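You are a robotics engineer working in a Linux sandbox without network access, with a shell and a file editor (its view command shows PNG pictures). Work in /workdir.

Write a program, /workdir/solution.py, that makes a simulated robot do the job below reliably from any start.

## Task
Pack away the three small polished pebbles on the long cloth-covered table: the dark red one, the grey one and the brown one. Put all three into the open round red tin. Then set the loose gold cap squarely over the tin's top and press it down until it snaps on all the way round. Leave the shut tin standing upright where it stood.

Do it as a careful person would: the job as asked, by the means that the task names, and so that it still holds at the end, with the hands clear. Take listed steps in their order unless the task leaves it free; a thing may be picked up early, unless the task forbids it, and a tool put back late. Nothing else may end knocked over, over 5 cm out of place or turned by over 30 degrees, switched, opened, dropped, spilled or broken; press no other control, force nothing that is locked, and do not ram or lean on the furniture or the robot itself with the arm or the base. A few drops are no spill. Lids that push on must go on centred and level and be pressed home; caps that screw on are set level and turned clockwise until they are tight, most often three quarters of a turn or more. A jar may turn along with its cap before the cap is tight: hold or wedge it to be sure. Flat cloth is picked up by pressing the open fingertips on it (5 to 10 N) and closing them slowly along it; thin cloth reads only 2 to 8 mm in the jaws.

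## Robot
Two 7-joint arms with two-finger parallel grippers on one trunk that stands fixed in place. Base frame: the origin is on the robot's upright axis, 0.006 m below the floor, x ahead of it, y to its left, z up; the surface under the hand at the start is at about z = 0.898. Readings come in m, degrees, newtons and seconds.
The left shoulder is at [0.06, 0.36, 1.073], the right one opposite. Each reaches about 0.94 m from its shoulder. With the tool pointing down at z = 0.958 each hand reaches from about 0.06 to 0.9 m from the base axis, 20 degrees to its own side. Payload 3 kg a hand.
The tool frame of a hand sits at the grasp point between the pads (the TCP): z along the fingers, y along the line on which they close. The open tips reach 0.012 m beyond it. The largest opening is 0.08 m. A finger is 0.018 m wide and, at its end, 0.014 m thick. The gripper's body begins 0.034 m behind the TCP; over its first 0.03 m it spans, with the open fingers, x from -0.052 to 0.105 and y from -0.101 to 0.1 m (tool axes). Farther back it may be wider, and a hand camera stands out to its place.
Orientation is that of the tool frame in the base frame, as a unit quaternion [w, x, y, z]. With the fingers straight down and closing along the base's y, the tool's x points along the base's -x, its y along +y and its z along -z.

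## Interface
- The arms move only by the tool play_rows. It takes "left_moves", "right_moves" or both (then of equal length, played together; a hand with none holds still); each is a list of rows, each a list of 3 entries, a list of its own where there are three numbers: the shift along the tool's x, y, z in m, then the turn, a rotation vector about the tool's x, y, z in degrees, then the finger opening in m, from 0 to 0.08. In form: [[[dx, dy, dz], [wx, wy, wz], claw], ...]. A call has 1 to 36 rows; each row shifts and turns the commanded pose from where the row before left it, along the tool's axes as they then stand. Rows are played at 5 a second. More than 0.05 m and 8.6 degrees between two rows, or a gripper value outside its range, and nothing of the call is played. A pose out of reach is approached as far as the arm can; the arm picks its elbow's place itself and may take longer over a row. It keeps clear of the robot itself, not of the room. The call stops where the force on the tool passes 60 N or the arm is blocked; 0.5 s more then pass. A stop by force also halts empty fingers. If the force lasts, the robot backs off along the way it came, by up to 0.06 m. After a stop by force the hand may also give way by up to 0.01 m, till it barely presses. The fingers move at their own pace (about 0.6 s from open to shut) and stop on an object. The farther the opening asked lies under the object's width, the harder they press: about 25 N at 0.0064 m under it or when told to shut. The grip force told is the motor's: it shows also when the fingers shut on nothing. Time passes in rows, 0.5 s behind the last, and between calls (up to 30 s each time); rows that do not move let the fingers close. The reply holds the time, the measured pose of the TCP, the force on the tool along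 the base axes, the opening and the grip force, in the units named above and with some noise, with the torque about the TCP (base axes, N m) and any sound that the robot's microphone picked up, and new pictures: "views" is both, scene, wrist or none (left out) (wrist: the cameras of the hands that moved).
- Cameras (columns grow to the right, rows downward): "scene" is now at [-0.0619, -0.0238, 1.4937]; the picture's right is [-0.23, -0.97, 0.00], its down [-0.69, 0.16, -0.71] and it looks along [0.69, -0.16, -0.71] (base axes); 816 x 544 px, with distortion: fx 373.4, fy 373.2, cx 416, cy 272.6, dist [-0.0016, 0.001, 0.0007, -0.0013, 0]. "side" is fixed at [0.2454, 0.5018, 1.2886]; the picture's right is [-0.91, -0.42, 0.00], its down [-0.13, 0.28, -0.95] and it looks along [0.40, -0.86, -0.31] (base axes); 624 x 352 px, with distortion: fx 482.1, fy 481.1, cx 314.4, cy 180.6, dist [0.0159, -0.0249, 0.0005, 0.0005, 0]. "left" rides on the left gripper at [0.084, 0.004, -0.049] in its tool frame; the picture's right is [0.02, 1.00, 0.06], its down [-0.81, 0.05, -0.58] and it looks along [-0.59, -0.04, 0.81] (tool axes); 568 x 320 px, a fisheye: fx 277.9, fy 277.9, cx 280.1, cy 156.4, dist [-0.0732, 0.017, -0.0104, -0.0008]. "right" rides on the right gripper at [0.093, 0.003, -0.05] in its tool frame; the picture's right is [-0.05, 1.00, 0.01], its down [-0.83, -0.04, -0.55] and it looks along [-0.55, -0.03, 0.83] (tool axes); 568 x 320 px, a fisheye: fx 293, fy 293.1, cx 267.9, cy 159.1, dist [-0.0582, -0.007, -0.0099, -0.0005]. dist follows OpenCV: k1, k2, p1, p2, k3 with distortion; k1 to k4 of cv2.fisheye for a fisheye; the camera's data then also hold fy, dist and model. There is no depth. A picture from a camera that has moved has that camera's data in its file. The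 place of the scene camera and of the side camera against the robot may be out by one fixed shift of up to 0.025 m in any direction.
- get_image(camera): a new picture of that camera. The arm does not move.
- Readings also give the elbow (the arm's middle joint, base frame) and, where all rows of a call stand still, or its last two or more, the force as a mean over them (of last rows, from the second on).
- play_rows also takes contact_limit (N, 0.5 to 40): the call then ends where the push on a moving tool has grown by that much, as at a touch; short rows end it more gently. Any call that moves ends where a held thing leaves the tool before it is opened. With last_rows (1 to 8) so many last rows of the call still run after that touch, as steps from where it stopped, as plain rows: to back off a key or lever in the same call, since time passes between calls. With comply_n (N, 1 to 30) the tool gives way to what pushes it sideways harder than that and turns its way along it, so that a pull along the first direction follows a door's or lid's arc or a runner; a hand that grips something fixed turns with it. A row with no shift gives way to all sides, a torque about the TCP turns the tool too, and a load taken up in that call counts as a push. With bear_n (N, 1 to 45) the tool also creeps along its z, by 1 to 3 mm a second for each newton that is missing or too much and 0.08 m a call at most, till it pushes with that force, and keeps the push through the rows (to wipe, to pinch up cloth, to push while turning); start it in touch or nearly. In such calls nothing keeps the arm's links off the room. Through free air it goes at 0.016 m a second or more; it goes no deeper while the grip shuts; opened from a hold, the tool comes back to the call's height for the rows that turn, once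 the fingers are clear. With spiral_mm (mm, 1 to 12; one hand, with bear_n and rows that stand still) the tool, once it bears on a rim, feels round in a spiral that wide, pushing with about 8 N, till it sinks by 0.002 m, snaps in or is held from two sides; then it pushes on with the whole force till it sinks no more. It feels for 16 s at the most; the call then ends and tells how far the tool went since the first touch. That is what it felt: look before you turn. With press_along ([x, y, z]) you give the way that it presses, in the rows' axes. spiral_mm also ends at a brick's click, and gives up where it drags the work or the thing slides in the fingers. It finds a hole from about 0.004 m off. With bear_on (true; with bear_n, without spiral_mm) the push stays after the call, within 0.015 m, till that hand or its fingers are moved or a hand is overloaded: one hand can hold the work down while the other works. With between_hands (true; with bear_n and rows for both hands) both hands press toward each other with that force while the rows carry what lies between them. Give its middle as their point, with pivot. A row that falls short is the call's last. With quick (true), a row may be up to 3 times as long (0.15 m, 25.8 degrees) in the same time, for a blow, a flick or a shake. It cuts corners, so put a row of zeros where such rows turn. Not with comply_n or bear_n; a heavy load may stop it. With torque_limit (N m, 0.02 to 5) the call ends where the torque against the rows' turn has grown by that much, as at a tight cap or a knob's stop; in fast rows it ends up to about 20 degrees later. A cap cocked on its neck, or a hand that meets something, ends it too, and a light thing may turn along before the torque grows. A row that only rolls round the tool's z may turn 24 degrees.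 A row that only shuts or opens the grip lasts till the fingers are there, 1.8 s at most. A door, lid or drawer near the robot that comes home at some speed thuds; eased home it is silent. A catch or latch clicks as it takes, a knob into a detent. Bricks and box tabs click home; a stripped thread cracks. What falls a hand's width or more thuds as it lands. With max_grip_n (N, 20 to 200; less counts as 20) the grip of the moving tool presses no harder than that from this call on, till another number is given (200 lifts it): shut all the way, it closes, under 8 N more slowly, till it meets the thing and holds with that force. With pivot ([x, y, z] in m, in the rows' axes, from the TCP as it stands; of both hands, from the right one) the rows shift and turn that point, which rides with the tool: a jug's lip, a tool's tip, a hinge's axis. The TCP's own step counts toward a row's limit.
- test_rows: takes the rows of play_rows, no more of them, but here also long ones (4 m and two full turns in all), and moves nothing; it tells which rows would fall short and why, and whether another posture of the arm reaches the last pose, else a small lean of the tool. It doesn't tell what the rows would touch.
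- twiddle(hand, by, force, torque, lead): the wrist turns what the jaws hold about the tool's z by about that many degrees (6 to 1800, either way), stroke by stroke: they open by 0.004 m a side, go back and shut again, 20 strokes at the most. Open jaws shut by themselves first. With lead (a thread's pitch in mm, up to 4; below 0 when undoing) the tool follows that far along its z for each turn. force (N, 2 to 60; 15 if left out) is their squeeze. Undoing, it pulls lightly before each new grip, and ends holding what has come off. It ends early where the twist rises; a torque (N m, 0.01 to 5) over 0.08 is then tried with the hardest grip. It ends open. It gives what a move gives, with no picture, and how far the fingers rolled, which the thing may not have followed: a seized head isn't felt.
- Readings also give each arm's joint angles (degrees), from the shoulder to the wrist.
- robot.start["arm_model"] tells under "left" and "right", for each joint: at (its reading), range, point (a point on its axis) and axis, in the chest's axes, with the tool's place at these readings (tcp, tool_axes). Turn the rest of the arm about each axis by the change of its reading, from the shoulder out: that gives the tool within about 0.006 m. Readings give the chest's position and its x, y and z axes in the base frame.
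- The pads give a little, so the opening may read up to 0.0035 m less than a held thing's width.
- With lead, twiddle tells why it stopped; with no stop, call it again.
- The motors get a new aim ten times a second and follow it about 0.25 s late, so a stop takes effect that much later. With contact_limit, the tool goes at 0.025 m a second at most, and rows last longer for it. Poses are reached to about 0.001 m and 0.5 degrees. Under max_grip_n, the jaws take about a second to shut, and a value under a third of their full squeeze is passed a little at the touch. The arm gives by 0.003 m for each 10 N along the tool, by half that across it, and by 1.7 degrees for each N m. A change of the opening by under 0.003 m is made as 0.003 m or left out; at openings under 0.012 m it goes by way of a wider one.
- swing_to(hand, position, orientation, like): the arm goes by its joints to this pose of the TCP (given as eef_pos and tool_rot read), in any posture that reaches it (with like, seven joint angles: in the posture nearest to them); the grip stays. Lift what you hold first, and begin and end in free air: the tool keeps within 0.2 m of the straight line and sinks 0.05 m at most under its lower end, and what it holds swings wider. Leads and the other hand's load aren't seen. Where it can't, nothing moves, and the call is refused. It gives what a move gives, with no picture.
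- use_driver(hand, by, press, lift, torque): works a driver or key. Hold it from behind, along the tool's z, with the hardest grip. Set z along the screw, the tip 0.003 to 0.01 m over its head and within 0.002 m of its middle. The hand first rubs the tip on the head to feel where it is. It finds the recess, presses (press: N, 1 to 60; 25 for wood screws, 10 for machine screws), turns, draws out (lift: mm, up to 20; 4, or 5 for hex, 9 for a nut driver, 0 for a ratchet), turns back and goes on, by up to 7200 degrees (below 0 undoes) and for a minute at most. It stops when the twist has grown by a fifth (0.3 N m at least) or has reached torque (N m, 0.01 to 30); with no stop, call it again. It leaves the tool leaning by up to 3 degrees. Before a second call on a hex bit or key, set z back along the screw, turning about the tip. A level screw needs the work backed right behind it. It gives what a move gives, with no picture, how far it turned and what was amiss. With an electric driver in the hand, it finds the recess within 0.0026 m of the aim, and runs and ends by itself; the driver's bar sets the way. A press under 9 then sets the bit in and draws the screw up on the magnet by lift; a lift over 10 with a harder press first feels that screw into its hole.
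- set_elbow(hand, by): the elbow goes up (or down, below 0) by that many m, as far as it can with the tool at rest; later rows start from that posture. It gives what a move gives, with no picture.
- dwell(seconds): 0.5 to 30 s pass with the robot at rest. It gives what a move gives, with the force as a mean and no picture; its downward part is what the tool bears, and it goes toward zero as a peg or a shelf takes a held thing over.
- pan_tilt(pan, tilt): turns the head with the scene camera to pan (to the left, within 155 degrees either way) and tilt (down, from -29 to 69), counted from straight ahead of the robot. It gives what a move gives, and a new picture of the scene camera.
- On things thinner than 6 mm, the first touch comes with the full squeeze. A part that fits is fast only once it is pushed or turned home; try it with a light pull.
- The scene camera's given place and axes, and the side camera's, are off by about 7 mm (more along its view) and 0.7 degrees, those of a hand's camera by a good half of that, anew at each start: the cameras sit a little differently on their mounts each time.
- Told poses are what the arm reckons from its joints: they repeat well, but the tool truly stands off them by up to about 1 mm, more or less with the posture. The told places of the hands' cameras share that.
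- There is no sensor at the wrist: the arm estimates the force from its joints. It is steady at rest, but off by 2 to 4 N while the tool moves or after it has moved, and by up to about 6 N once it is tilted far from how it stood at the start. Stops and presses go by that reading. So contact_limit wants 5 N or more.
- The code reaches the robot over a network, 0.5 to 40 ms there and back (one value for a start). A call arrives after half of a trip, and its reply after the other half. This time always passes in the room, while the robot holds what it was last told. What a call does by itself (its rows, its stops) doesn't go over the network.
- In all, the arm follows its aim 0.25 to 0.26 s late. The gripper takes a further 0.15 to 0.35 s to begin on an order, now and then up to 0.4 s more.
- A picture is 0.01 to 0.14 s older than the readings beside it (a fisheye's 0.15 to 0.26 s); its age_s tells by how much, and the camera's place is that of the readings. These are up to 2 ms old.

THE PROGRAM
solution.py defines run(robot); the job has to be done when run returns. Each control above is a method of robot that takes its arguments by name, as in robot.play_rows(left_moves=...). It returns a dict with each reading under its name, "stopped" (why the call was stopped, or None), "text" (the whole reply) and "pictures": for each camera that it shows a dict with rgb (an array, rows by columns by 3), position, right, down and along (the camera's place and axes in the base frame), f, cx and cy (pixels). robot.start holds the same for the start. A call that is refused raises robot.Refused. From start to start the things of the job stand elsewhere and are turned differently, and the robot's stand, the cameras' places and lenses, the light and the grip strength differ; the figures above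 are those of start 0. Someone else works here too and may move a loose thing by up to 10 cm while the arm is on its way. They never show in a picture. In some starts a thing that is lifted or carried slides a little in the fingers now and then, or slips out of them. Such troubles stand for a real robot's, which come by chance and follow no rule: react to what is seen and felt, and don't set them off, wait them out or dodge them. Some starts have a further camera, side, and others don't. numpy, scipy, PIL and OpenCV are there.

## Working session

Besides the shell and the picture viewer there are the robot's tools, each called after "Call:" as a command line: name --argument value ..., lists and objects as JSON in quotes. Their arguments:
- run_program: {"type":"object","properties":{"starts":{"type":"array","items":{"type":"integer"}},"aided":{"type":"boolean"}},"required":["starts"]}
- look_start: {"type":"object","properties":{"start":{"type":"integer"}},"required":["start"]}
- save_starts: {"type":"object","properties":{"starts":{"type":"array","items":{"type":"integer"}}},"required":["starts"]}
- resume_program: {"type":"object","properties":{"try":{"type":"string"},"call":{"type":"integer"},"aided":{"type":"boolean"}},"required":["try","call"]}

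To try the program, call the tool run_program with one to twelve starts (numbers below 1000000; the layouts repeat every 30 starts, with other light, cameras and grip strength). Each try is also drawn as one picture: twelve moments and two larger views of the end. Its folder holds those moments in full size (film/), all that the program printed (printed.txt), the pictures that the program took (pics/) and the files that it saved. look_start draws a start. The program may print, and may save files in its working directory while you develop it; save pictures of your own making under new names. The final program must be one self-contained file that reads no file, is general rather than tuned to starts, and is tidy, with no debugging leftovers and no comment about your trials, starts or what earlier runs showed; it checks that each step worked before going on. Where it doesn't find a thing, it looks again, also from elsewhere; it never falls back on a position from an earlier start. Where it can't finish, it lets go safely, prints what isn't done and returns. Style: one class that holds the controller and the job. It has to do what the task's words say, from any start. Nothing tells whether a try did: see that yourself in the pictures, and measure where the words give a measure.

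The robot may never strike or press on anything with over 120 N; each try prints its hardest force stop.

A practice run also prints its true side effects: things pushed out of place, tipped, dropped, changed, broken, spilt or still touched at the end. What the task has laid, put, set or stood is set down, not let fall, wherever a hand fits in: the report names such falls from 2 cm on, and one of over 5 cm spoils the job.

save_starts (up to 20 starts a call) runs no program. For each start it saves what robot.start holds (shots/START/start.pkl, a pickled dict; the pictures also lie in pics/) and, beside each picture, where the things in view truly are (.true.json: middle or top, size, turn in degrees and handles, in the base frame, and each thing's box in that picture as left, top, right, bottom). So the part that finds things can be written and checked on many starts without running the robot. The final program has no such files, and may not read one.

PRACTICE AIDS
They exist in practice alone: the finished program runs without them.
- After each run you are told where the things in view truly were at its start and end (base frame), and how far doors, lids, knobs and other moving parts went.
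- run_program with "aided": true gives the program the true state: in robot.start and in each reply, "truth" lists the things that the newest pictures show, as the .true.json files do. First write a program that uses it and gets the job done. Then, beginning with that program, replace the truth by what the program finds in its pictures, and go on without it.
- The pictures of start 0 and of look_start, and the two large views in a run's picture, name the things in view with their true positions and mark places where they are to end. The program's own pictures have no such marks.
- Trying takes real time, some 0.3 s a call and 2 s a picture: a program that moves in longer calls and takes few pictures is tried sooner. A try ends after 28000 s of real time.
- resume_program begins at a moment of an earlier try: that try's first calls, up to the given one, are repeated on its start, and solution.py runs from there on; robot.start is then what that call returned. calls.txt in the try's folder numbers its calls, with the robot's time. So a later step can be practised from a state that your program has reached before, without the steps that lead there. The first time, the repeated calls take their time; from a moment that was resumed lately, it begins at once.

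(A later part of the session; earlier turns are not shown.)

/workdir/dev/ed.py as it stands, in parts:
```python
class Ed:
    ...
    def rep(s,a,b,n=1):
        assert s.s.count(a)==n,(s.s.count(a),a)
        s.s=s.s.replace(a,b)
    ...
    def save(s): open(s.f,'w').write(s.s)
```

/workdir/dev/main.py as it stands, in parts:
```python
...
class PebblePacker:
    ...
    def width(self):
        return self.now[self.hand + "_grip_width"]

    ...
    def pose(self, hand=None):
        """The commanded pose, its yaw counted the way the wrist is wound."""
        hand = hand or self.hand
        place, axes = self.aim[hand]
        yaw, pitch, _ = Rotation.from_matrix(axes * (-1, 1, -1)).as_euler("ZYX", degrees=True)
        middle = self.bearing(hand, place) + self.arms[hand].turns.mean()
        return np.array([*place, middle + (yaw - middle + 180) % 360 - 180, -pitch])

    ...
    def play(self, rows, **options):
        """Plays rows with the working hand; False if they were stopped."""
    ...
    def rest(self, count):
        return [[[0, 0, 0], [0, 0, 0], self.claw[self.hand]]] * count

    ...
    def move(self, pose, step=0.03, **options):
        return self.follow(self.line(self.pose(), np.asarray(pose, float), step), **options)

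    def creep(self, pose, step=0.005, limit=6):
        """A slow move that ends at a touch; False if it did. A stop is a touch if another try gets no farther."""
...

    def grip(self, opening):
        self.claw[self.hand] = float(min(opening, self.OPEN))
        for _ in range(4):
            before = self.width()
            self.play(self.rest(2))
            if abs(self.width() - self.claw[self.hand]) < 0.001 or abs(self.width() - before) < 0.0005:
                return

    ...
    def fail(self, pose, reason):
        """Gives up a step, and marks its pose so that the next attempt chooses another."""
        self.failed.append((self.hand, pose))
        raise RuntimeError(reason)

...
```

```bash
cd /workdir && sed -n 420,800p dev/main.py
```

```text
    @staticmethod
    def likeness(kind, colour):
        """From 0 to 1: how much colours are the tin's red or the cap's gold."""
        r, g, b = np.moveaxis(colour, -1, 0)
        if kind == "tin":
            return np.clip((r - 1.8 * np.maximum(g, b)) / (0.3 * r + 0.05), 0, 1)
        return np.clip(np.min([(r - 0.98 * g) / 0.14, (1.9 * g - r) / 0.3, (0.78 * g - b) / 0.15], 0) / (g + 0.2), 0, 1)

    # ---- The table, and how the cameras sit

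    def texture(self, view, points, step):
        colour, seen = self.sample(view, points)
        grey, weight = np.log(colour.sum(2) + 1), seen.astype(np.float32)
        fine, wide = (self.blur(grey * weight, s) / (self.blur(weight, s) + 1e-6) for s in (1, 6))
        return (fine - wide) * weight, seen & self.is_cloth(self.blur(colour, 0.003 / step))

    def sweep_table(self, views, heights):
        """The height at which the views agree best on the cloth's pattern."""
        scores = []
        for z in heights:
            points = self.grid(self.FIELD + ((0.14, 0), (0, 0)), 0.005, z)
            maps = [np.clip(t, -0.2, 0.2) * usable for t, usable in (self.texture(v, points, 0.005) for v in views)]
            scores.append((sum(maps) ** 2).sum() / (sum((m ** 2).sum() for m in maps) + 1e-9))
        return heights[np.argmax(scores)]

    def match(self, views, step):
        """Spots of the cloth's pattern in two views each: the views' numbers and the rays in their cameras."""
        points = self.grid(self.FIELD, step, self.table)
        maps, details, numbers, rays = [], [], [], []
        for view in views:
            texture, usable = self.texture(view, points, step)
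            maps.append(np.clip(128 + 250 * texture, 0, 255).astype(np.uint8))
            usable = cv2.erode(usable.astype(np.uint8), np.ones((19, 19), np.uint8), borderValue=0)
            details.append(usable * self.detail(view, points))
        frames, sharpest = [self.frame(v) for v in views], np.argmax(details, 0)
        for i, first in enumerate(maps):
            mask = (details[i] > 0) & (sharpest == i) & (cv2.cornerMinEigenVal(first, 11) > 0.001)
            corners = cv2.goodFeaturesToTrack(first, 120, 0.02, 7, mask=mask.astype(np.uint8), blockSize=11)
            corners = np.zeros((0, 2), np.float32) if corners is None else corners[:, 0]
            for j, second in enumerate(maps):
                starts = corners[details[j][tuple(corners.astype(int).T[::-1])] > 0.4 / step]
                if j == i or len(starts) == 0:
                    continue
                ends, found, _ = cv2.calcOpticalFlowPyrLK(
                    first, second, starts, None, winSize=(17, 17), maxLevel=2 * (step > 0.002))
                for pair in np.stack([starts, ends], 1)[found[:, 0] > 0]:
                    patches = [cv2.getRectSubPix(m, (17, 17), at.tolist()) for m, at in zip((first, second), pair)]
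                    if cv2.matchTemplate(*patches, cv2.TM_CCOEFF_NORMED).item() > 0.8:
                        spots = [np.append(self.FIELD[0] + step * at[::-1], self.table) for at in pair]
                        numbers.append((i, j))
                        rays.append([(spot - frames[k][0]) @ frames[k][1] for k, spot in zip((i, j), spots)])
        if len(numbers) < 20:
            raise RuntimeError("the cloth's pattern was not found")
        return np.array(numbers), np.array(rays)

    def calibrate(self, views, steps):
        """Fits the cameras' mounts, the table's height and a small error of the arm in each view."""
        hands = list(self.SIDES)
        owner = [hands.index(v.hand) for v in views]
        places, told = np.array([v.place for v in views]), np.array([v.axes for v in views])
        mount_spread, arm_spread = np.repeat((0.004, 0.007), 3), np.repeat((0.0004, 0.001), 3)
        table_spread = 0.0001 if self.table_felt else 0.02

        def misfit(values, numbers, rays, step):
            error = (values[1:13].reshape(2, 6) * mount_spread)[owner] + values[13:].reshape(-1, 6) * arm_spread
            eyes = (places + np.einsum("nij,nj->ni", told, error[:, :3]))[numbers]
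            rays = np.einsum("nkij,nkj->nki", (told @ Rotation.from_rotvec(error[:, 3:]).as_matrix())[numbers], rays)
            spots = eyes + rays * (self.table + values[0] * table_spread - eyes[..., 2:]) / rays[..., 2:]
            gaps = (spots[:, 0, :2] - spots[:, 1, :2]) / (0.4 * step)
            return np.append(0.6 * gaps / (1 + (gaps ** 2).sum(1, keepdims=True)) ** 0.4, values)

        for step in steps:
            guess = np.concatenate([[0], *(self.mount[h] / mount_spread for h in hands), np.zeros(6 * len(views))])
            values = least_squares(misfit, guess, args=(*self.match(views, step), step), max_nfev=25).x
            self.mount = dict(zip(hands, values[1:13].reshape(2, 6) * mount_spread))
            self.table += values[0] * table_spread

    def map_table(self, views):
        """Finds the table's front edge, the wall, and how high the clutter can be at most."""
        step = 0.004
        points = self.grid(self.FIELD, step, self.table)
        colours, seen = (np.array(a) for a in zip(*(self.sample(v, points) for v in views)))
        bare = (self.is_bare(np.array([self.blur(c, 0.7) for c in colours])) & seen).sum(0)
        cloth = points[(bare >= 2) & (bare > 0.8 * seen.sum(0))][:, :2]
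        marks, options = np.arange(0.2, 1.25, step), []
        for angle in np.radians(np.arange(-20, 20.1, 0.25)):
            normal = np.array([np.cos(angle), np.sin(angle)])
            counts = np.histogram(cloth @ normal, np.append(marks, 2) - step / 2)[0]
            rise = np.gradient(self.blur(counts[:, None], 2)[:, 0])
            front, wall = (np.append(normal, marks[mark]) for mark in (rise.argmax(), rise.argmin()))
            options.append((np.ptp(rise), -front, wall))
        _, self.front, self.wall = max(options, key=lambda option: option[0])
        self.relief = np.full(self.grid(self.FIELD, self.CELL, 0).shape[:2], 0.2)
        for height in np.arange(19, -1, -1) * 0.01:
            points = self.grid(self.FIELD, self.CELL, self.table + height)
            votes = sum(self.is_cloth(colour) & seen for colour, seen in (self.sample(v, points) for v in views))
            self.relief[votes >= 2] = height
        self.relief[~self.on_table(points)] = 0

    def on_table(self, points, overhang=0.0):
        flat = points[..., :2]
        return (flat @ self.front[:2] < self.front[2] + overhang) & (flat @ self.wall[:2] < self.wall[2])

    def feel_table(self):
        spot = self.free_spot()
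        hand, pose = self.best_pose([self.hand], spot, self.OPEN)
        self.travel(pose)
        if self.creep(pose + (0, 0, 0.012, 0, 0)) and not self.creep(pose - (0, 0, 0.012, 0, 0), 0.0015):
            felt = self.measured(hand)[0][2] - self.tip_depth(pose[4])
            if abs(felt - self.table) < 0.008:
                self.table, self.table_felt = felt, True
        self.rise()

    # ---- Finding the tin and the cap

    def spot_round(self, kind, views, field, radius, height, z):
        """The place in the field, at height z, that looks most like the cap's gold disc or the tin's bright rim."""
        step = 0.002
        points = self.grid(field, step, z)
        shown = 0
        for view in views:
            colour, seen = self.sample(view, points)
            alike, red = self.likeness(kind, colour), np.maximum(colour[..., 0] - colour[..., 1], 0)
            line = np.minimum((red - self.opened(red, 2)) / (0.4 * red + 0.2), 1) * alike
            shown = shown + np.dstack([alike, line, seen]) * (seen * (self.detail(view, points) / 500) ** 2)[..., None]
        off = np.hypot(*np.mgrid[-28:29, -28:29]) * step - radius
        sums = [cv2.filter2D(shown, -1, mask / mask.sum())
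                for mask in (off < 0, (off > 0.002) & (off < 0.016), np.abs(off + 0.001) < 0.002)]
        inside, outside, rim = (summed / (summed[..., 2:] + 0.05) for summed in sums)
        score = (inside[..., 0] - outside[..., 0] + 2 * rim[..., 1] * (kind == "tin")) * self.on_table(points)
        if score.max() < 0.45:
            return None
        return SimpleNamespace(kind=kind, top=points.reshape(-1, 3)[score.argmax()], radius=radius, height=height,
                               up=self.UP)

    def edge_rays(self, thing, view, band):
        """Rays to the thing's outline near where it should be: eye, ray, on its foot or not, slant, found or not."""
        eye = self.frame(view)[0]
        angles = np.linspace(0, 2 * np.pi, 360, endpoint=False)[:, None]
        first = np.cross(thing.up, (0, 1, 0)) / np.hypot(thing.up[0], thing.up[2])
        out = np.cos(angles) * first + np.sin(angles) * np.cross(thing.up, first)
        ring = thing.top + thing.radius * out
        foot = (((eye - ring) * out).sum(1) > 0)[2::5].repeat(5) & (thing.kind == "cap")
        ring -= np.outer(foot, thing.height * thing.up)
        slant = np.maximum(np.cos(np.arctan2(((eye - ring) * out).sum(1), (eye - ring) @ thing.up)), 0.25)
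        shifts = np.arange(-band - 0.001, band + 0.0011, 0.0002)
        points = ring[:, None] + (out / slant[:, None])[:, None] * shifts[:, None]
        colour = self.sample(view, points)[0].reshape(72, 5, -1, 3).mean(1)
        colour = cv2.GaussianBlur(colour, (9, 1), 1.5)
        alike = self.likeness(thing.kind, colour)
        if thing.kind == "tin":
            edge = -np.gradient(colour[..., 0] - colour[..., 1], axis=1)
        elif band > 0.0015:
            edge = -np.gradient(cv2.GaussianBlur(alike, (15, 1), 3), axis=1)
        else:
            edge = np.linalg.norm(np.gradient(colour, axis=1), axis=2)
        rows, peak = np.arange(72), edge[:, 5:-5].argmax(1) + 5
        near = np.maximum(edge - 0.7 * edge[rows, peak, None], 0) * (np.abs(np.arange(len(shifts)) - peak[:, None]) < 4)
        spots = (points[2::5] * (near + 1e-12)[..., None]).sum(1) / (near + 1e-12).sum(1)[:, None]
        pixels = self.project(view, spots)
        found = (edge[rows, peak] > 0.025) & (alike[rows, peak - 5] > 0.4) & (peak > 5) & (peak < len(shifts) - 6)
        shown = (pixels > 3).all(1) & (pixels < np.array(view.clear.shape[::-1]) - 4).all(1)
        shown &= found | self.sample(view, spots[None])[1][0]
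        return np.column_stack([np.tile(eye, (72, 1)), spots - eye, foot[2::5], slant[2::5], found])[shown]

    def fit_round(self, guess, views, z=0.001, size=0.0003, tilt=0.0, bands=(0.005, 0.0025, 0.0012, 0.0012)):
        """Fits the tin's rim or the cap's outline to the views; None if they do not show it near the guess.

        z, size and tilt tell how far the guess may be off in these.
        """
        is_cap = guess.kind == "cap"
        spread = np.array([0.02, 0.02, z, size, size * is_cap / 3, tilt, tilt])
        fillet = 0.025 * guess.radius * is_cap

        def shaped(values):
            change = values * spread
            up = guess.up + (*change[5:], 0)
            radius = guess.radius + change[3]
            return SimpleNamespace(kind=guess.kind, top=guess.top + change[:3], radius=radius,
                                   height=guess.height * radius / guess.radius + change[4], up=up / np.linalg.norm(up))

        def gaps(thing, edges):
            eyes, rays, foot, slant = edges[:, :3], edges[:, 3:6], edges[:, 6], edges[:, 7]
            rounded = fillet * (1 - foot)
            offsets = eyes - thing.top + np.outer(foot * thing.height + rounded, thing.up)
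            hits = offsets - rays * ((offsets @ thing.up) / (rays @ thing.up))[:, None]
            metres = (np.linalg.norm(hits, axis=1) - thing.radius + rounded) * slant - rounded
            return metres * views[0].focal[0] / np.linalg.norm(rays, axis=1)

        def misfit(values, edges, scale):
            pixels = gaps(shaped(values), edges) / scale
            return np.append(pixels / (1 + pixels ** 2) ** 0.4, values)

        values, thing = np.zeros(7), guess
        for band in bands:
            outline = np.vstack([self.edge_rays(thing, view, band) for view in views])
            edges = outline[outline[:, 8] > 0]
            if len(edges) < 15:
                return None
            values = least_squares(misfit, values, args=(edges, band / 0.0015), x_scale="jac").x
            thing = shaped(values)
        fitting = np.abs(gaps(thing, edges)) < 1.2
        thing.support = fitting.sum()
        thing.share, thing.fit = thing.support / len(outline), fitting.mean()
        return thing if thing.support >= max(20, 0.55 * len(edges), (0.12 if is_cap else 0.2) * len(outline)) else None

    def find_tin(self, views):
        """Tries the sizes that the tin may have, and takes the rim that most edges agree with."""
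        found = []
        for radius in np.arange(0.024, 0.039, 0.002):
            height = self.TIN_HEIGHT_PER_RADIUS * radius
            guess = self.spot_round("tin", views, self.FIELD, radius, height, self.table + height)
            tin = guess and self.fit_round(guess, views, 0.005, 0.003)
            if tin and abs((tin.top[2] - self.table) / tin.radius - self.TIN_HEIGHT_PER_RADIUS) < 0.35:
                tin.height = tin.top[2] - self.table
                found.append(tin)
        return max(found, key=lambda tin: tin.support, default=None)

    def find_cap(self, views, field):
        """Looks for the cap on the tin and on the table."""
        radius = self.cap.radius if self.cap else 1.06 * self.tin.radius
        height = self.cap.height if self.cap else self.CAP_HEIGHT_PER_RADIUS * radius
        found = []
        for z in (self.tin.top[2] + 0.4 * height, self.table + height):
            guess = self.spot_round("cap", views, field, radius, height, z)
            cap = guess and self.fit_round(guess, views, 0.005, 0.0003 if self.cap else 0.003, 0.1)
            if cap and abs(cap.top[2] - z) < 0.02 and abs(cap.radius - radius) < 0.003:
                found.append(cap)
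        return max(found, key=lambda cap: cap.support, default=None)

    # ---- Finding the pebbles

    @staticmethod
    def opened(image, radius):
        disc = cv2.getStructuringElement(cv2.MORPH_ELLIPSE, (2 * radius + 1, 2 * radius + 1))
        return cv2.morphologyEx(image, cv2.MORPH_OPEN, disc)

    @staticmethod
    def depth(mask):
        """For each cell of a mask, how many cells it lies inside."""
        return cv2.distanceTransform(mask.astype(np.uint8), cv2.DIST_L2, 5)

    def patch_at(self, cell, mask):
        """The piece of a mask that a cell belongs to, cut off from its neighbours where it has a waist."""
        labels = cv2.connectedComponents(mask.astype(np.uint8))[1]
        piece = mask & (labels == labels[cell])
        piece[cell] = True
        depth = self.depth(piece)
        count, cores = cv2.connectedComponents((depth > 0.8 * depth.max()).astype(np.uint8))
        nearest = np.argmin([self.depth(cores != core) for core in range(1, count)], 0)
        return piece & (nearest == nearest[cell])

    def hidden(self, view, points):
        """Which points a view shows against the floor, or in line with the tin or the cap."""
        eye = self.frame(view)[0]
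        rays = eye - points
        mask = np.ones(points.shape[:2], bool)
        for z in (self.table, self.table - 0.1):
            mask &= (points + rays * (z - points[..., 2:]) / rays[..., 2:])[..., :2] @ self.front[:2] > self.front[2]
        for thing in self.things():
            if thing.kind in ("tin", "cap"):
                away = thing.top - points
                share = (away[..., :2] * rays[..., :2]).sum(-1) / ((rays[..., :2] ** 2).sum(-1) + 1e-9)
                share = np.clip(share, (self.table - points[..., 2]) / rays[..., 2], away[..., 2] / rays[..., 2])
                mask |= np.linalg.norm((away - share[..., None] * rays)[..., :2], axis=-1) < thing.radius + 0.004
        return mask

    def shades(self, views, points):
        """For each view: how red, pale, blue and like bare cloth the points are, and how much it counts there."""
        colours, seen = (np.array(a) for a in zip(*(self.sample(view, points) for view in views)))
        colours = np.array([self.blur(colour, 0.8) for colour in colours])
        r, g, b = np.moveaxis(colours, -1, 0)
        layers = {"reddish": 4.5 * np.maximum(r - g - 0.2 * np.maximum(g - b, 0), 0), "grey": 0.7 * colours.min(-1),
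                  "blue": b / (np.maximum(r, g) + 0.01), "bare": self.is_bare(colours).astype(np.float32)}
        return layers, seen * np.array([~self.hidden(view, points) * self.detail(view, points) ** 2 for view in views])

    def fuse(self, views, points):
        """The shades at the points, as most of the views that show them agree, and which points are shown."""
        layers, weights = self.shades(views, points)
        fused = []
        for layer in layers.values():
            order = np.argsort(layer, 0)
            summed = np.cumsum(np.take_along_axis(weights, order, 0), 0)
            pick = np.take_along_axis(order, (summed < 0.4 * summed[-1]).sum(0, keepdims=True), 0)
            fused.append(np.take_along_axis(layer, pick, 0)[0] * weights.any(0))
        return fused, weights.any(0)

    def find_pebbles(self, views, field):
        """Small round patches on a plain ground that are reddish (the dark red and the brown pebble) or grey."""
        step = 0.0015
        points = self.grid(field, step, self.table + self.PEBBLE_HEIGHT / 2)
        (red, pale, blue, bare), seen = self.fuse(views, points)
        found = []
        for kind, layer, share, ground in (("reddish", self.blur(red, 0.8), 0.45, (bare > 0) | (pale > 1.4)),
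                                           ("grey", pale, 0.65, bare)):
            lift = self.opened(layer - self.opened(layer, 14), 3)
            peaks = self.opened(lift, 4) * self.on_table(points, 0.01)
            while peaks.max() > 0.35:
                peak, contrast = np.unravel_index(peaks.argmax(), peaks.shape), peaks.max()
                patch = self.patch_at(peak, lift > share * contrast)
                away = self.depth(~patch) * step
                peaks[away < 0.006] = lift[away < 0.002] = 0
                spots, ring = points[patch][:, :2], (away > 0.005) & (away < 0.035) & seen
                narrow, long = 4 * np.sqrt(np.abs(np.linalg.eigvalsh(np.cov(spots.T, bias=True))))
                tint = np.median(red[patch]) / (np.median(pale[patch]) + 0.07)
                coloured = 0.45 < tint < 6 if kind == "reddish" else tint < 0.45 and np.median(blue[patch]) > 0.88
                if coloured and narrow > 0.013 and 0.018 < long < 0.05 and ring.any():
                    shape = np.exp(-(np.log(np.sqrt(narrow * long) / 0.024) / 0.45) ** 2) * min(1, 1.5 * narrow / long)
                    alone = (min(1, ground[ring].mean() / 0.58) * min(1, np.mean(red[ring] < 0.45) / 0.9)) ** 2.5
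                    found.append(SimpleNamespace(
                        kind=kind, top=np.append(spots.mean(0), self.table + self.PEBBLE_HEIGHT), radius=long / 2,
                        height=self.PEBBLE_HEIGHT, up=self.UP, outline=spots - spots.mean(0), tint=ground[ring].mean(),
                        score=min(contrast, 1.2) * shape, alone=alone))
        return found

    def standing_out(self, patch, views, height):
        """How clearly a patch shows when the views are laid over each other at a height above the table."""
        step = 0.002
        layers, weights = self.shades(views, self.grid(self.around(patch.top, 0.028), step, self.table + height))
        blend = (layers[patch.kind] * weights).sum(0) / (weights.sum(0) + 100 ** 2)
        reach = np.hypot(*np.mgrid[-9:10, -9:10]) * step
        disc, ring = reach < 0.012, (reach > 0.012) & (reach < 0.018)
        spot = disc / disc.sum() - ring / ring.sum()
        return max(cv2.matchTemplate(blend.astype(np.float32), spot.astype(np.float32), cv2.TM_CCORR).max(), 1e-3)

    def rank_pebbles(self, views):
        """What may be a pebble, the likeliest first: unlike the cloth's flecks, pebbles stand out best above it."""
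        found = self.find_pebbles(views, self.FIELD)
        for patch in found:
            flat, raised = (self.standing_out(patch, views, height) for height in (0, 0.6 * self.PEBBLE_HEIGHT))
            misses = sum(self.apart(patch.top, place) < 0.012 for place in self.missed)
            patch.score = np.sqrt(patch.score * min(raised, 1)) * min(1, raised / flat) * patch.alone * 0.88 ** misses
        return sorted(found, key=lambda patch: -patch.score)

    def list_pebbles(self, views):
        """Notes the pebbles on the table: those still wanted, and any that went beside the tin."""
        found = self.rank_pebbles(views)
        self.pebbles = []
        for kind, count in self.PEBBLES.items():
            alike = [p for p in found if p.kind == kind and p.score > 0.55 - 0.04 * min(self.vain_searches, 3)][:count]
            self.pebbles += [p for rank, p in enumerate(alike)
                             if rank < self.wanted[kind] or p.score > 0.62 and self.apart(p.top, self.tin.top) < 0.3]

    # ---- Looking about

    def survey(self, shift=0.0):
        """Views of the table from several sides, by both hands."""
        views = []
        for hand in sorted(self.SIDES, key=lambda h: h != self.hand):
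            self.park()
            self.use(hand)
            self.grip(self.OPEN)
            side = self.SIDES[hand]
            for x, y, z, yaw, pitch in self.SURVEY:
                self.move(self.within_reach((x - shift, side * y, self.table + z, side * yaw, pitch)), 0.04)
                views.append(self.look())
        return views

    def look_around(self):
        """Three views of the surroundings of the hand."""
        views, middle = [], self.at_height(self.pose(), self.travel_height() + 0.02)
        for shift in (0.08, 0, -0.08):
            pose = middle + (*(shift * self.axes(middle)[:2, 0]), 0, 0, 0)
            pose[:2] -= self.wall[:2] * max(0, (pose - middle)[:2] @ self.wall[:2] - self.room_to_wall(middle))
            self.travel(self.within_reach(pose))
            views.append(self.look())
        return views

    def room_to_wall(self, pose):
        return max(0, self.wall[2] - pose[:2] @ self.wall[:2] - 0.15)

    @staticmethod
    def apart(first, second):
        return np.linalg.norm(first[:2] - second[:2])

    def refind(self, thing, views):
        """Brings a thing's place up to date from a view or two; False if they do not show it near the old one."""
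        if thing is self.tin:
            guess = self.spot_round("tin", views, self.around(thing.top, 0.2), thing.radius, thing.height, thing.top[2])
            found = guess and self.fit_round(guess, views) or self.fit_round(thing, views)
```

```bash
cd /workdir && sed -n 800,1130p dev/main.py; cat dev/build.sh; cat dev/rec.py; cat dev/griptest.py
```

```text
            found = guess and self.fit_round(guess, views) or self.fit_round(thing, views)
        elif thing is self.cap:
            found = self.find_cap(views, self.around(thing.top, 0.2))
        else:
            found = next((p for p in self.find_pebbles(views, self.around(thing.top, 0.08))
                          if p.kind == thing.kind and self.apart(p.top, thing.top) < 0.012), None)
        if found:
            vars(thing).update(vars(found))
        return bool(found)

    def still_there(self, thing):
        """Looks whether a thing is where it was; the tin and the cap are looked for nearby if they are not."""
        before = thing.top
        found = self.refind(thing, [self.look()])
        if not found and thing.kind in ("tin", "cap"):
            found = self.refind(thing, self.look_around())
        if not found:
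            self.missed.append(before)
            raise RuntimeError(f"the {self.NAMES[thing.kind]} is no longer to be seen where it was")
        return self.apart(thing.top, before) < 0.012

    def get_bearings(self):
        """Finds the table, calibrates the cameras on it and finds the things."""
        height = min(place[2] for place, _ in self.aim.values())
        views = []
        for x, y, pitch in ((0.46, 0.22, -12), (0.38, 0.34, 0)):
            for self.hand, side in sorted(self.SIDES.items(), key=lambda item: item[1] * self.aim[item[0]][0][1]):
                self.move((x, side * y, height, 0, pitch), 0.04)
                views.append(self.look())
        self.hand = None
        self.balance(views)
        self.table = self.sweep_table(views, height - np.arange(0.12, 0.6, 0.008))
        views = self.survey()
        self.balance(views)
        self.calibrate(views, (0.003, 0.0025, 0.0015))
        self.take_stock(views)
        self.feel_table()
        self.calibrate(views, (0.0025, 0.0015, 0.0012))
        self.tin = self.cap = None
        self.take_stock(views)

    def take_stock(self, views):
        """Finds everything anew in the views of a survey."""
        self.map_table(views)
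        self.cap = self.tin and self.find_cap(views, self.FIELD)
        if self.cap_seated():
            self.tin.top[:2] = self.cap.top[:2]
        elif not self.cap_on_tin():
            tin = self.find_tin(views)
            if not tin:
                raise RuntimeError("the tin was not found")
            self.tin = tin
            self.cap = self.cap or self.find_cap(views, self.FIELD)
            self.list_pebbles(views)
        cells = self.grid(self.FIELD, self.CELL, 0)[..., :2]
        for thing in self.things():
            self.relief[np.linalg.norm(cells - thing.top[:2], axis=-1) < thing.radius + thing.height] = 0

    def cap_on_tin(self):
        return bool(self.cap) and self.cap.top[2] > self.tin.top[2] - 0.01

    # ---- Taking and putting

    def approach(self, thing):
        """Brings a hand over a thing as it lies now; gives the rest of the plan for taking it."""
        for _ in range(4):
            hand, pose, opening, reaches_tin = self.plan_grasp(thing)
            self.use(hand)
            self.grip(self.OPEN)
            self.travel(pose)
            if self.still_there(thing):
                return pose, opening, reaches_tin
        raise RuntimeError(f"the {self.NAMES[thing.kind]} does not stay where it is seen")

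    def take(self, thing):
        """Picks a thing up; False if the hand that got at it cannot bring it to the tin."""
        name = self.NAMES[thing.kind]
        pose, opening, reaches_tin = self.approach(thing)
        lift = np.array([0, 0, 0.035, 0, 0])
        pose[:2] = thing.top[:2]
        self.travel(pose)
        self.grip(opening)
        if not self.creep(pose + lift):
            self.fail(pose, f"the hand was stopped on its way down to the {name}")
        if not self.refind(thing, [self.look()]) or self.apart(thing.top, pose) > 0.012:
            self.fail(pose, f"the {name} is not to be seen under the hand")
        pose[:2] = thing.top[:2]
        self.creep(pose + 0.7 * lift)
        self.settle(pose + 0.7 * lift)
        if not self.creep(pose, 0.003) and self.pose()[2] > pose[2] + 0.003:
            self.fail(pose, f"a finger came down on something at the {name}")
        self.grip(0)
        if self.width() < (2 * thing.radius - 0.007 if thing is self.cap else 0.011):
            self.missed.append(thing.top)
            self.fail(pose, f"the jaws did not get the {name}")
        place, axes = self.measured(self.hand)
        self.held, self.hold = thing, np.array([thing.top - place, thing.up]) @ axes * (1, 0, 1)
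        self.move(self.pose() + lift, 0.008)
        self.rise()
        return reaches_tin

    def bringing(self, pose, top):
        """The pose, shifted so that the middle of the held thing's top comes to a point."""
        return self.placed(pose, top - self.axes(pose) @ self.hold[0])

    def upright_pitch(self):
        """The pitch at which the held thing is level."""
        return np.degrees(np.arctan2(-self.hold[1, 0], -self.hold[1, 2]))

    def put_aside(self):
        """Sets the held thing down on bare cloth, where both hands get at it."""
        thing, spot = self.held, self.free_spot()
        top = spot + thing.height * self.UP
        pose = self.bringing(self.best_pose([self.hand], spot, self.OPEN, pitch=self.upright_pitch())[1], top)
        self.travel(pose)
        if self.creep(pose + (0, 0, 0.012, 0, 0)):
            self.creep(pose - (0, 0, 0.006, 0, 0), 0.002)
        self.let_go(0.02)
        thing.top, thing.up = top, self.UP
        self.rise()

    def fetch(self, thing):
        """Gets a thing into a hand that reaches the tin, by way of the table if need be."""
        if not self.take(thing):
            self.put_aside()
            self.take(thing)

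    # ---- The pebbles

    def pack(self, pebble):
        self.fetch(pebble)
        for _ in range(4):
            opening = self.width() + 0.008
            pose = self.best_pose([self.hand], self.tin.top + 0.002 * self.UP, opening, (self.tin,))[1]
            self.travel(pose)
            if not self.still_there(self.tin):
                continue
            middle = self.hold[0] - self.hold[1] * pebble.height / 2
            pose[:2] = (self.tin.top - self.axes(pose) @ middle)[:2]
            self.travel(pose)
            rim = self.creep(pose) and self.fit_round(self.tin, [self.look()])
            if rim and self.apart(rim.top, self.tin.top) < 0.004:
                self.let_go(0.008)
                self.play(self.rest(3))
                self.grip(0)
                if self.width() > 0.008:
                    self.grip(self.width() + 0.012)
                self.pebbles = [other for other in self.pebbles if other is not pebble]
                self.wanted[pebble.kind] = max(0, self.wanted[pebble.kind] - 1)
                self.rise()
                return
            self.failed.append((self.hand, pose))
        raise RuntimeError("the pebble could not be brought into the tin's mouth")

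    # ---- The cap

    def sight(self):
        """Measures how the cap sits in the jaws; done beside the tin's rim, the camera's errors cancel."""
        place, axes = self.measured(self.hand)
        self.cap.top, self.cap.up = place + axes @ self.hold[0], axes @ self.hold[1]
        seen = self.fit_round(self.cap, [self.look()], 0.002, 0.0001, 0.05, (0.01, 0.005, 0.0025, 0.0012, 0.0012))
        if not seen:
            raise RuntimeError("the cap does not sit in the jaws as it was taken")
        self.hold = np.array([seen.top - place, seen.up]) @ axes

    def slip_over(self, level):
        """From above, brings the cap over the rim, on which it would stand at the level pose; True if it sinks on.

        One edge dips beside the rim first and is drawn against it, which centres the two; then the cap is levelled.
        """
        cap = self.cap
        way = max((-1, 1), key=lambda way: min(self.links(self.hand, level + (0, 0, 0, 0, 12 * way))[1], 0.05))
        side = way * self.axes(level * (1, 1, 1, 1, 0))[:, 0]
        edge = self.hold[0] + (cap.radius * side - cap.height * self.UP) @ self.axes(level)

        def dipped(tilt, beside, depth):
            pose = level + (0, 0, 0, 0, way * tilt)
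            shift = (self.axes(level) - self.axes(pose)) @ edge + beside * side - depth * self.UP
            return self.placed(pose, level[:3] + shift)

        if not self.move(dipped(12, 0.007, -0.02), 0.005) or not self.creep(dipped(12, 0.007, -0.004)):
            return False
        self.settle(dipped(12, 0.007, -0.004))
        dip = 0.1 * cap.radius
        for stage in ((12, 0.007, dip), (12, -0.003, dip), (6, -0.003, dip), (0, -0.003, dip), (0, 0, 1.5 * dip)):
            if not self.creep(dipped(*stage), 0.001, 8):
                return False
        touched = not self.creep(dipped(0, 0, cap.height + 0.003), 0.001)
        return touched and level[2] - self.pose()[2] > 0.5 * cap.height

    def set_cap(self):
        self.fetch(self.cap)
        cap, tin = self.cap, self.tin
        for _ in range(4):
            pose = self.best_pose([self.hand], tin.top - 0.01 * self.UP, self.OPEN, (tin,), self.upright_pitch())[1]
            self.travel(pose)
            if not self.still_there(tin):
                continue
            self.travel(pose)
            self.sight()
            pose[4] = self.upright_pitch()
            if self.slip_over(self.bringing(pose, tin.top + cap.height * self.UP)) or self.snapped:
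                cap.top, cap.up = self.pose()[:3] + self.axes(pose) @ self.hold[0], self.UP
                self.let_go(0.012)
                self.move(self.pose() + (0, 0, 0.025, 0, 0), 0.005)
                return
            self.failed.append((self.hand, pose))
        raise RuntimeError("the cap does not go over the tin's rim")

    def cap_seated(self):
        """Whether the cap, as last seen, lies level and low on the tin."""
        return (self.cap_on_tin() and self.cap.top[2] - self.tin.top[2] < 0.62 * self.cap.height
                and self.cap.up[2] > np.cos(np.radians(6)))

    def press_cap(self):
        """Presses on the cap's middle, harder step by step, until it snaps; False if it does not lie fit for that."""
        hand, pose = self.best_pose(self.SIDES, self.cap.top, 0, (self.tin, self.cap))
        self.use(hand)
        self.travel(pose)
        self.grip(self.OPEN)
        self.still_there(self.cap)
        if not self.cap_seated():
            return False
        tip = self.axes(pose) @ (np.sign(pose[4]) * self.FINGER / 2, 0, self.TIP)
        pose = self.placed(pose, self.cap.top - tip)
        self.travel(pose)
        self.grip(0)
        if not self.creep(pose + (0, 0, 0.006, 0, 0)) or self.creep(pose - (0, 0, 0.01, 0, 0), 0.0012):
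            self.fail(pose, "the cap's top was not felt where it was seen")
        self.play(self.rest(3))
        touch, idle = self.pose(), self.force()
        for _ in range(16):
            push = self.force() - idle
            if push[2] > (25 if self.snapped else self.HARDEST_PRESS):
                break
            relief = push[:2] / 6000 + 0.5 * (touch[:2] - self.measured(hand)[0][:2])
            if not self.move(self.pose() + (*relief, -0.0025, 0, 0), 0.0015, pressing=True):
                break
        self.move(touch, 0.004, pressing=True)
        self.move(touch + (0, 0, 0.02, 0, 0), 0.01)
        if not self.snapped:
            self.fail(pose, "the cap did not snap on")
        return True

    def shut(self):
        for _ in range(4):
            if self.cap_on_tin() and self.press_cap() or self.snapped:
                self.rise()
                self.grip(self.OPEN)
                self.still_there(self.cap)
                return
            self.set_cap()

    # ---- The job

    def recover(self):
        """Leaves the working hand empty and above everything."""
        if self.hand:
            if self.held:
                self.put_aside()
            elif self.width() > self.claw[self.hand] + 0.003:
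                self.let_go(0.015)
            self.rise()
        return True

    def advance(self, count):
        """Looks at how things stand and does what is to be done next; True once it sees the job done."""
        if self.table_felt:
            self.take_stock(self.survey(0.03 * (count % 3)))
        else:
            self.get_bearings()
        if self.snapped:
            return self.cap_seated()
        if self.pebbles:
            for pebble in sorted(self.pebbles, key=lambda pebble: self.apart(pebble.top, self.tin.top)):
                self.pack(pebble)
        elif any(self.wanted.values()):
            self.vain_searches += 1
            if self.vain_searches >= 3:
                self.wanted = {kind: max(0, n - self.lost_by_tin.count(kind)) for kind, n in self.wanted.items()}
                self.lost_by_tin = []
            raise RuntimeError("not all of the pebbles were found")
        elif not self.cap:
            raise RuntimeError("the cap was not found")
        else:
            self.shut()
        return self.snapped and self.cap_seated()

    def attempt(self, step, *arguments):
        try:
            return step(*arguments)
        except (RuntimeError, self.robot.Refused) as setback:
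            print("Setback:", setback)
            self.aim = {hand: self.measured(hand) for hand in self.SIDES}
            return False

    def work(self):
        done = False
        for count in range(self.ROUNDS):
            done = self.attempt(self.recover) and self.attempt(self.advance, count)
            if done:
                break
        if self.attempt(self.recover):
            self.attempt(self.park)
        if done:
            print("The three pebbles are in the tin and its cap has snapped on.")
        else:
            print(f"Not done: the tin is not seen to be shut; pebbles left out: {sum(self.wanted.values())}.")


def run(robot):
    PebblePacker(robot).work()
#!/bin/bash
cd /workdir && cat dev/main.py dev/rec.py > solution.py && python3 -m py_compile solution.py && (python3 -m pyflakes dev/main.py 2>/dev/null || true)


# ---- development recorder (not part of the final program)
import pickle as _pk, time as _tm, traceback as _tb, copy as _cp
np.set_printoptions(precision=4, suppress=True, linewidth=200)
class _Rec:
    def __init__(s, robot):
        s._r = robot; s.start = robot.start; s.Refused = robot.Refused; s.log = []; s.T = {}; s.lines = []
        s.note(robot.start)
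    def note(s, r):
        for t in r.get('truth') or []:
            if t['name'] in ('tea tin', 'garnet pebble', 'jasper pebble', 'quartz pebble') or (t['name'] == 'lid' and t['size'][0] > 0.05 and t['centre'][1] < 0.55):
                s.T[t['name']] = t
    def __getattr__(s, name):
        def call(**k):
            r = getattr(s._r, name)(**k); s.note(r)
            s.log.append((name, k, {a: b for a, b in r.items() if a != 'truth'}, dict(s.T)))
            return r
        return call
def _fmt(a):
    if isinstance(a, SimpleNamespace) and hasattr(a, 'kind'):
        return '<%s %s r%.2f h%.1f up%s %s %s>' % (a.kind, a.top, a.radius * 1e3, a.height * 1e3, np.round(a.up[:2], 3), '%d/%.2f' % (a.support, getattr(a, 'share', 0)) if hasattr(a, 'support') else '', '%.2f' % a.score if hasattr(a, 'score') else '')
    if isinstance(a, SimpleNamespace): return 'view'
    if isinstance(a, (list, tuple)): return '[' + ','.join(_fmt(b) for b in a[:4]) + ']'
    return str(a)
def run(robot):
    R = _Rec(robot); P = PebblePacker(R); depth = [0]; states = []; ranked = []
    def say(*a): R.lines.append('%4d %6.1f ' % (len(R.log), P.now['t']) + ' ' * depth[0] + ' '.join(str(x) for x in a))
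    def truth(): return ' '.join('%s%s' % (n[:4], np.array([*t['centre'][:2], t['foot_top_z'][1]])) for n, t in R.T.items())
    def wrap(name, leaf):
        f = getattr(P, name)
        def g(*a, **k):
            args = ' '.join(_fmt(x) for x in a)
            if not leaf: say('>', name, args)
            if name in ('refind', 'sight', 'take_stock'):
                states.append((name, len(R.log), _cp.deepcopy({a: b for a, b in vars(P).items() if a != 'robot' and not callable(b)})))
            depth[0] += 1
            try: r = f(*a, **k)
            except Exception as e:
                depth[0] -= 1; say('!', name, repr(e)); raise
            depth[0] -= 1
            extra = ''
            if name == 'rank_pebbles': ranked[:] = r; return r
            if name in ('creep', 'move', 'settle', 'grip'):
                extra = 'at %s F%s w%.4f %s %s' % (P.measured(P.hand)[0], P.force(), P.width(), (P.now['stopped'] or '')[:60], P.now.get('heard') or '')
            if name == 'refind': extra = _fmt(a[0]) + ' TRUE ' + truth()
            if name == 'sight': extra = str(P.hold.ravel()) + ' TRUE ' + truth()
            if name == 'calibrate': extra = 'table %.4f %s' % (P.table, P.mount)
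            if name == 'take_stock': extra = '\n'.join(['', _fmt(P.tin), _fmt(P.cap), ' '.join('%s%s%.2f' % (p.kind[0], p.top[:2].round(3), p.score) for p in ranked[:7]), 'TRUE ' + truth()])
            if leaf or extra or r is not None: say('=' if leaf else '<', name, args if leaf else '', '->', _fmt(r), extra)
            if name == 'pack' and PEEK:
                pose = P.pose(); pose[4] = -25; ax = P.axes(pose)
                pose[:2] = P.tin.top[:2] - (ax @ (0.088, 0, -0.05))[:2]
                P.grip(0.08); P.travel(P.within_reach(pose)); P.look(); say('PEEK')
            return r
        setattr(P, name, g)
    for n in 'advance take pack put_aside set_cap slip_over press_cap travel survey look_around feel_table park'.split(): wrap(n, False)
    for n in 'creep move settle grip refind sight plan_grasp best_pose calibrate take_stock fit_round rank_pebbles'.split(): wrap(n, True)
    t = _tm.process_time()
    try: P.work()
    except Exception: print(_tb.format_exc())
    finally:
        print('cpu %.0f s, robot %.0f s, %d calls' % (_tm.process_time() - t, P.now['t'], len(R.log)))
        open('trace.txt', 'w').write('\n'.join(R.lines))
        _pk.dump(dict(start=robot.start, log=R.log, states=states), open('log.pkl', 'wb'))
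PEEK = False


def run(robot):
    P = PebblePacker(robot); P.get_bearings(); rng = np.random.default_rng(1)
    def where(name):
        for cam in (P.hand or 'left', 'scene', 'right', 'left'):
            for t in robot.get_image(camera=cam).get('truth') or []:
                if t['name'] == name: return np.array(t['centre'])
    home = np.array([(P.wall[2] - P.front[2]) / 2 - 0.01, 0.06, P.table])
    while min(P.apart(home, t.top) for t in (P.tin, P.cap)) < 0.17: home[1] += 0.01
    P.use('left'); P.grip(0.08); P.travel(np.array([*home, 0, -10]))
    names = ['garnet pebble', 'jasper pebble', 'quartz pebble']; p = where(names[0])
    for i in range(24):
        while names and (p is None or p[2] < P.table or P.apart(p, P.tin.top) < 0.05): names.pop(0); p = where(names[0]) if names else None
        if not names: break
        deep, force = i % 2, (20 if i % 4 in (1, 2) else 200)
        P.pebbles = []
        poses, cost = P.choices('left', np.array([*p[:2], P.table + 0.0025]), 0.052)
        cost = cost + rng.random(len(cost)) * 3 * 0 + 2 * np.abs(poses[:, 3] - rng.uniform(-180, 60)) / 100
        if np.isinf(cost.min()): p = None; continue
        pose = poses[cost.argmin()]
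        try:
            P.travel(pose); P.grip(0.052); P.move(pose + (0, 0, 0.025, 0, 0), 0.015); P.settle(pose + (0, 0, 0.025, 0, 0))
            if deep:
                P.creep(pose - (0, 0, 0.008, 0, 0), 0.002); felt = P.pose()[2] - pose[2] + 0.0025
                P.move(P.pose() + (0, 0, 0.0005, 0, 0))
            else: P.creep(pose, 0.003); felt = 0
            z0 = P.measured('left')[0][2]
            P.claw['left'] = 0; P.play(P.rest(2), max_grip_n=force); P.grip(0)
            w0, up, g = P.width(), P.measured('left')[0][2] - z0, P.now['left_grasp_force']
            P.move(P.pose() + (0, 0, 0.02, 0, 0), 0.008)
            for _ in range(2): P.play([[[0, 0, s * 0.05], [0, 0, 0], 0] for s in (-1, 1, -1, 1, -1, 1)] + P.rest(6))
            w1 = P.width()
            h = 0.125 if i % 3 else 0.035
            P.move(P.at_height(P.pose(), P.table + 0.012 + h), 0.02)
            start = np.array([home[0], home[1] + 0.06, P.table + 0.012 + h, -30, -10]); P.move(start)
            w2 = P.width()
            P.claw['left'] = 0.06; P.move(start - (0, 0.09, 0, 0, 0), 0.025); P.play(P.rest(5)); P.grip(0.08); P.rise()
            p = where(names[0])
            print(names[0][:4], 'deep%d F%d(%.0f) yaw%.0f pitch%.0f felt%.1f clr%.1f up%.1f w%.1f %.1f %.1f' % (deep, force, g, pose[3], pose[4], felt * 1e3, (z0 - pose[2] + 0.0025) * 1e3, up * 1e3, w0 * 1e3, w1 * 1e3, w2 * 1e3), 'h', h, None if p is None else np.round((p - home) * 1e3))
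        except RuntimeError as e:
            print(e); P.grip(0.08); P.rise(); p = where(names[0])
    P.park()
```

```bash
cd /workdir && cat dev/ed.py && ls runs | tail -20 && cat runs/016*66*/printed.txt | head -40; cat runs/016*62*/printed.txt | head -40
```

```text
class Ed:
    def __init__(s,f='/workdir/dev/main.py'): s.f=f; s.s=open(f).read()
    def rep(s,a,b,n=1):
        assert s.s.count(a)==n,(s.s.count(a),a)
        s.s=s.s.replace(a,b)
    def between(s,a,b,new):
        i=s.s.index(a); j=s.s.index(b,i); s.s=s.s[:i]+new+s.s[j:]
    def save(s): open(s.f,'w').write(s.s)
011_start43
011_start45
011_start46
011_start49
014_start72
014_start77
015_start60
015_start61
015_start62
015_start63
015_start64
015_start66
015_start67
015_start69
015_start71
015_start74
015_start78
015_start79
016_start62
016_start66
garn deep0 F200(53) yaw53 pitch0 felt0.0 clr2.4 up0.4 w23.0 18.5 18.5 h 0.035 [21. 59.  9.]
garn deep1 F20(16) yaw30 pitch0 felt-0.8 clr-0.8 up0.0 w27.4 27.2 27.2 h 0.125 [-107.  128.    9.]
garn deep0 F20(16) yaw-47 pitch0 felt0.0 clr1.6 up0.1 w28.4 28.4 28.4 h 0.125 [-94.   1.   8.]
garn deep1 F200(53) yaw-45 pitch0 felt-0.6 clr-0.6 up0.5 w19.2 19.2 19.2 h 0.035 [-22.  48.   6.]
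garn deep0 F200(53) yaw-179 pitch0 felt0.0 clr2.4 up0.1 w27.3 26.9 26.5 h 0.125 [-84.  46.   8.]
garn deep1 F20(15) yaw-132 pitch0 felt-0.7 clr-0.7 up0.1 w21.1 20.9 20.4 h 0.125 [-14.  94.   6.]
garn deep0 F20(16) yaw-102 pitch0 felt0.0 clr2.5 up0.0 w24.6 24.6 24.6 h 0.035 [-32.  66.   9.]
garn deep1 F200(53) yaw5 pitch0 felt-0.5 clr-0.5 up0.0 w28.6 28.6 28.6 h 0.125 [-94.  -5.   6.]
garn deep0 F200(54) yaw-167 pitch0 felt0.0 clr2.4 up1.4 w19.9 0.0 0.0 h 0.125 [-117.    3.    9.]
garn deep1 F20(16) yaw-125 pitch0 felt-0.5 clr-0.5 up0.0 w22.0 21.8 21.8 h 0.035 [-18.  54.   6.]
garn deep0 F20(16) yaw-75 pitch0 felt0.0 clr1.8 up0.0 w24.5 24.5 24.5 h 0.125 [-95.  90.   8.]
garn deep1 F200(53) yaw-68 pitch0 felt-0.7 clr-0.7 up1.1 w25.6 17.9 17.6 h 0.125 [52. 62.  9.]
garn deep0 F200(53) yaw-30 pitch10 felt0.0 clr3.1 up0.1 w18.1 18.1 18.1 h 0.035 [-17.   2.   6.]
garn deep1 F20(16) yaw-97 pitch0 felt-0.5 clr-0.5 up0.1 w21.6 21.1 21.1 h 0.125 [-10.  68.   9.]
garn deep0 F20(15) yaw-19 pitch0 felt0.0 clr2.2 up0.0 w19.0 19.0 19.0 h 0.125 [-94.  39.  11.]
garn deep1 F200(53) yaw-5 pitch0 felt-0.8 clr-0.8 up0.0 w20.9 20.9 20.9 h 0.035 [22. -6.  6.]
garn deep0 F200(53) yaw7 pitch10 felt0.0 clr3.2 up5.4 w16.8 16.9 16.8 h 0.125 [ 94. 144.   9.]
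garn deep1 F20(16) yaw-35 pitch15 felt0.3 clr0.4 up0.1 w19.2 18.8 18.8 h 0.125 [-99. 131.   6.]
garn deep0 F20(16) yaw-113 pitch0 felt0.0 clr2.3 up0.0 w28.8 28.8 28.8 h 0.035 [-21.   7.   9.]
garn deep1 F200(53) yaw-72 pitch0 felt-0.6 clr-0.6 up0.0 w22.3 22.3 19.0 h 0.125 [  81. -106.    9.]
garn deep0 F200(53) yaw-198 pitch-35 felt0.0 clr2.5 up0.3 w25.9 25.8 25.8 h 0.125 [-119.  -17.   13.]
garn deep1 F20(16) yaw-157 pitch0 felt-0.5 clr-0.5 up0.0 w22.8 22.8 22.7 h 0.035 [-47.   3.   6.]
garn deep0 F20(16) yaw-159 pitch0 felt0.0 clr1.9 up0.0 w29.0 0.0 0.0 h 0.125 [ 9. 44.  9.]
garn deep1 F200(52) yaw-166 pitch-5 felt-0.4 clr-0.4 up0.0 w28.3 28.3 28.3 h 0.125 [-74.   7.   6.]
garn deep0 F200(29) yaw42 pitch-40 felt0.0 clr2.6 up1.2 w20.1 19.8 19.8 h 0.035 [ 23. -21.   9.]
garn deep1 F20(17) yaw18 pitch5 felt-0.0 clr-0.0 up0.0 w24.0 24.0 24.0 h 0.125 [-5. 50.  9.]
garn deep0 F20(17) yaw-57 pitch0 felt0.0 clr2.0 up0.1 w22.8 22.8 22.8 h 0.125 [-28.  31.  13.]
garn deep1 F200(29) yaw-65 pitch0 felt0.2 clr0.2 up0.0 w19.8 19.8 19.8 h 0.035 [-48.  23.   9.]
garn deep0 F200(29) yaw-176 pitch0 felt0.0 clr2.1 up0.0 w27.0 26.4 26.4 h 0.125 [-12.  20.   9.]
garn deep1 F20(19) yaw-133 pitch0 felt0.3 clr0.3 up0.3 w22.8 22.8 22.8 h 0.125 [-18.  71.   6.]
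garn deep0 F20(19) yaw-111 pitch0 felt0.0 clr1.2 up0.0 w25.5 25.2 24.6 h 0.035 [-19.  12.   9.]
garn deep1 F200(29) yaw0 pitch0 felt0.2 clr0.2 up0.0 w27.0 19.2 19.2 h 0.125 [19. 86.  9.]
garn deep0 F200(28) yaw-169 pitch-15 felt0.0 clr3.5 up0.2 w19.2 19.2 0.0 h 0.125 [ 234. -101.    6.]
jasp deep0 F20(18) yaw-56 pitch10 felt0.0 clr1.8 up3.2 w23.1 23.1 23.1 h 0.125 [ -43. -113.    9.]
jasp deep1 F200(29) yaw-64 pitch5 felt0.3 clr0.3 up0.0 w27.9 27.9 27.9 h 0.125 [-29.  62.   9.]
jasp deep0 F200(29) yaw-8 pitch0 felt0.0 clr2.1 up0.0 w27.3 27.3 27.3 h 0.035 [-1. 26.  9.]
jasp deep1 F20(17) yaw-95 pitch0 felt0.2 clr0.2 up0.0 w24.0 24.0 24.0 h 0.125 [-33. -26.   9.]
jasp deep0 F20(19) yaw-21 pitch0 felt0.0 clr1.9 up0.2 w24.0 24.0 24.0 h 0.125 [-40. -22.   9.]
jasp deep1 F200(29) yaw-9 pitch0 felt0.1 clr0.1 up0.0 w24.0 24.0 24.0 h 0.035 [-19.  -6.  10.]
jasp deep0 F200(29) yaw60 pitch0 felt0.0 clr2.6 up0.1 w21.0 21.0 21.0 h 0.125 [ -8. -78.   9.]
jasp deep1 F20(19) yaw-24 pitch5 felt0.4 clr0.4 up0.4 w25.8 24.3 24.3 h 0.125 [47. 34.  9.]
jasp deep0 F20(19) yaw-148 pitch-10 felt0.0 clr2.8 up0.0 w27.9 27.6 27.6 h 0.035 [34. 49.  9.]
jasp deep1 F200(28) yaw-74 pitch0 felt1.1 clr1.3 up0.1 w29.1 28.8 28.8 h 0.125 [-64. 106.   9.]
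jasp deep0 F200(29) yaw43 pitch0 felt0.0 clr2.0 up0.1 w23.7 23.7 23.4 h 0.125 [-121.   80.    9.]
jasp deep1 F20(17) yaw-162 pitch0 felt0.3 clr0.3 up0.7 w24.0 24.0 24.0 h 0.035 [-37. -15.  11.]
jasp deep0 F20(17) yaw-154 pitch0 felt0.0 clr3.0 up0.1 w21.9 21.9 21.6 h 0.125 [-19. -76.   9.]
jasp deep1 F200(29) yaw-164 pitch-5 felt0.1 clr0.1 up0.0 w29.1 28.8 28.8 h 0.125 [-141.  -42.    9.]
```

```bash
cd /workdir && cat > /tmp/e1.py <<'EOF'
import sys; sys.path.insert(0,'/workdir/dev')
from ed import Ed
e=Ed()
e.rep('''    def grip(self, opening):
        self.claw[self.hand] = float(min(opening, self.OPEN))
        for _ in range(4):
            before = self.width()
            self.play(self.rest(2))
''','''    def grip(self, opening, **options):
        self.claw[self.hand] = float(min(opening, self.OPEN))
        for _ in range(4):
            before = self.width()
            self.play(self.rest(2), **options)
''')
e.rep('''        """Picks a thing up; False if the hand that got at it cannot bring it to the tin."""
        name = self.NAMES[thing.kind]
''','''        """Picks a thing up; False if the hand that got at it cannot bring it to the tin.

        A pebble is taken gently and with the fingertips down at the cloth, lest it be squeezed out of the jaws.
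        """
        name, is_cap = self.NAMES[thing.kind], thing is self.cap
''')
e.rep('''        if not self.creep(pose, 0.003) and self.pose()[2] > pose[2] + 0.003:
            self.fail(pose, f"a finger came down on something at the {name}")
        self.grip(0)
        if self.width() < (2 * thing.radius - 0.007 if thing is self.cap else 0.011):
''','''        if not self.creep(pose if is_cap else pose - (0, 0, 0.008, 0, 0), 0.002):
            if self.pose()[2] > pose[2] + 0.002:
                self.fail(pose, f"a finger came down on something at the {name}")
            self.move(self.pose() + (0, 0, 0.0005, 0, 0))
        self.grip(0, max_grip_n=200 if is_cap else 20)
        if self.width() < (2 * thing.radius - 0.007 if is_cap else 0.011):
''')
e.rep('''        thing.share, thing.fit = thing.support / len(outline), fitting.mean()
''','')
e.rep('''outline=spots - spots.mean(0), tint=ground[ring].mean(),
''','''outline=spots - spots.mean(0),
''')
e.save()
EOF
python3 /tmp/e1.py && dev/build.sh && awk 'length>120{print FILENAME": "FNR}' dev/main.py; cp solution.py /tmp/solution_017.py; echo ok
```

```text
ok
```

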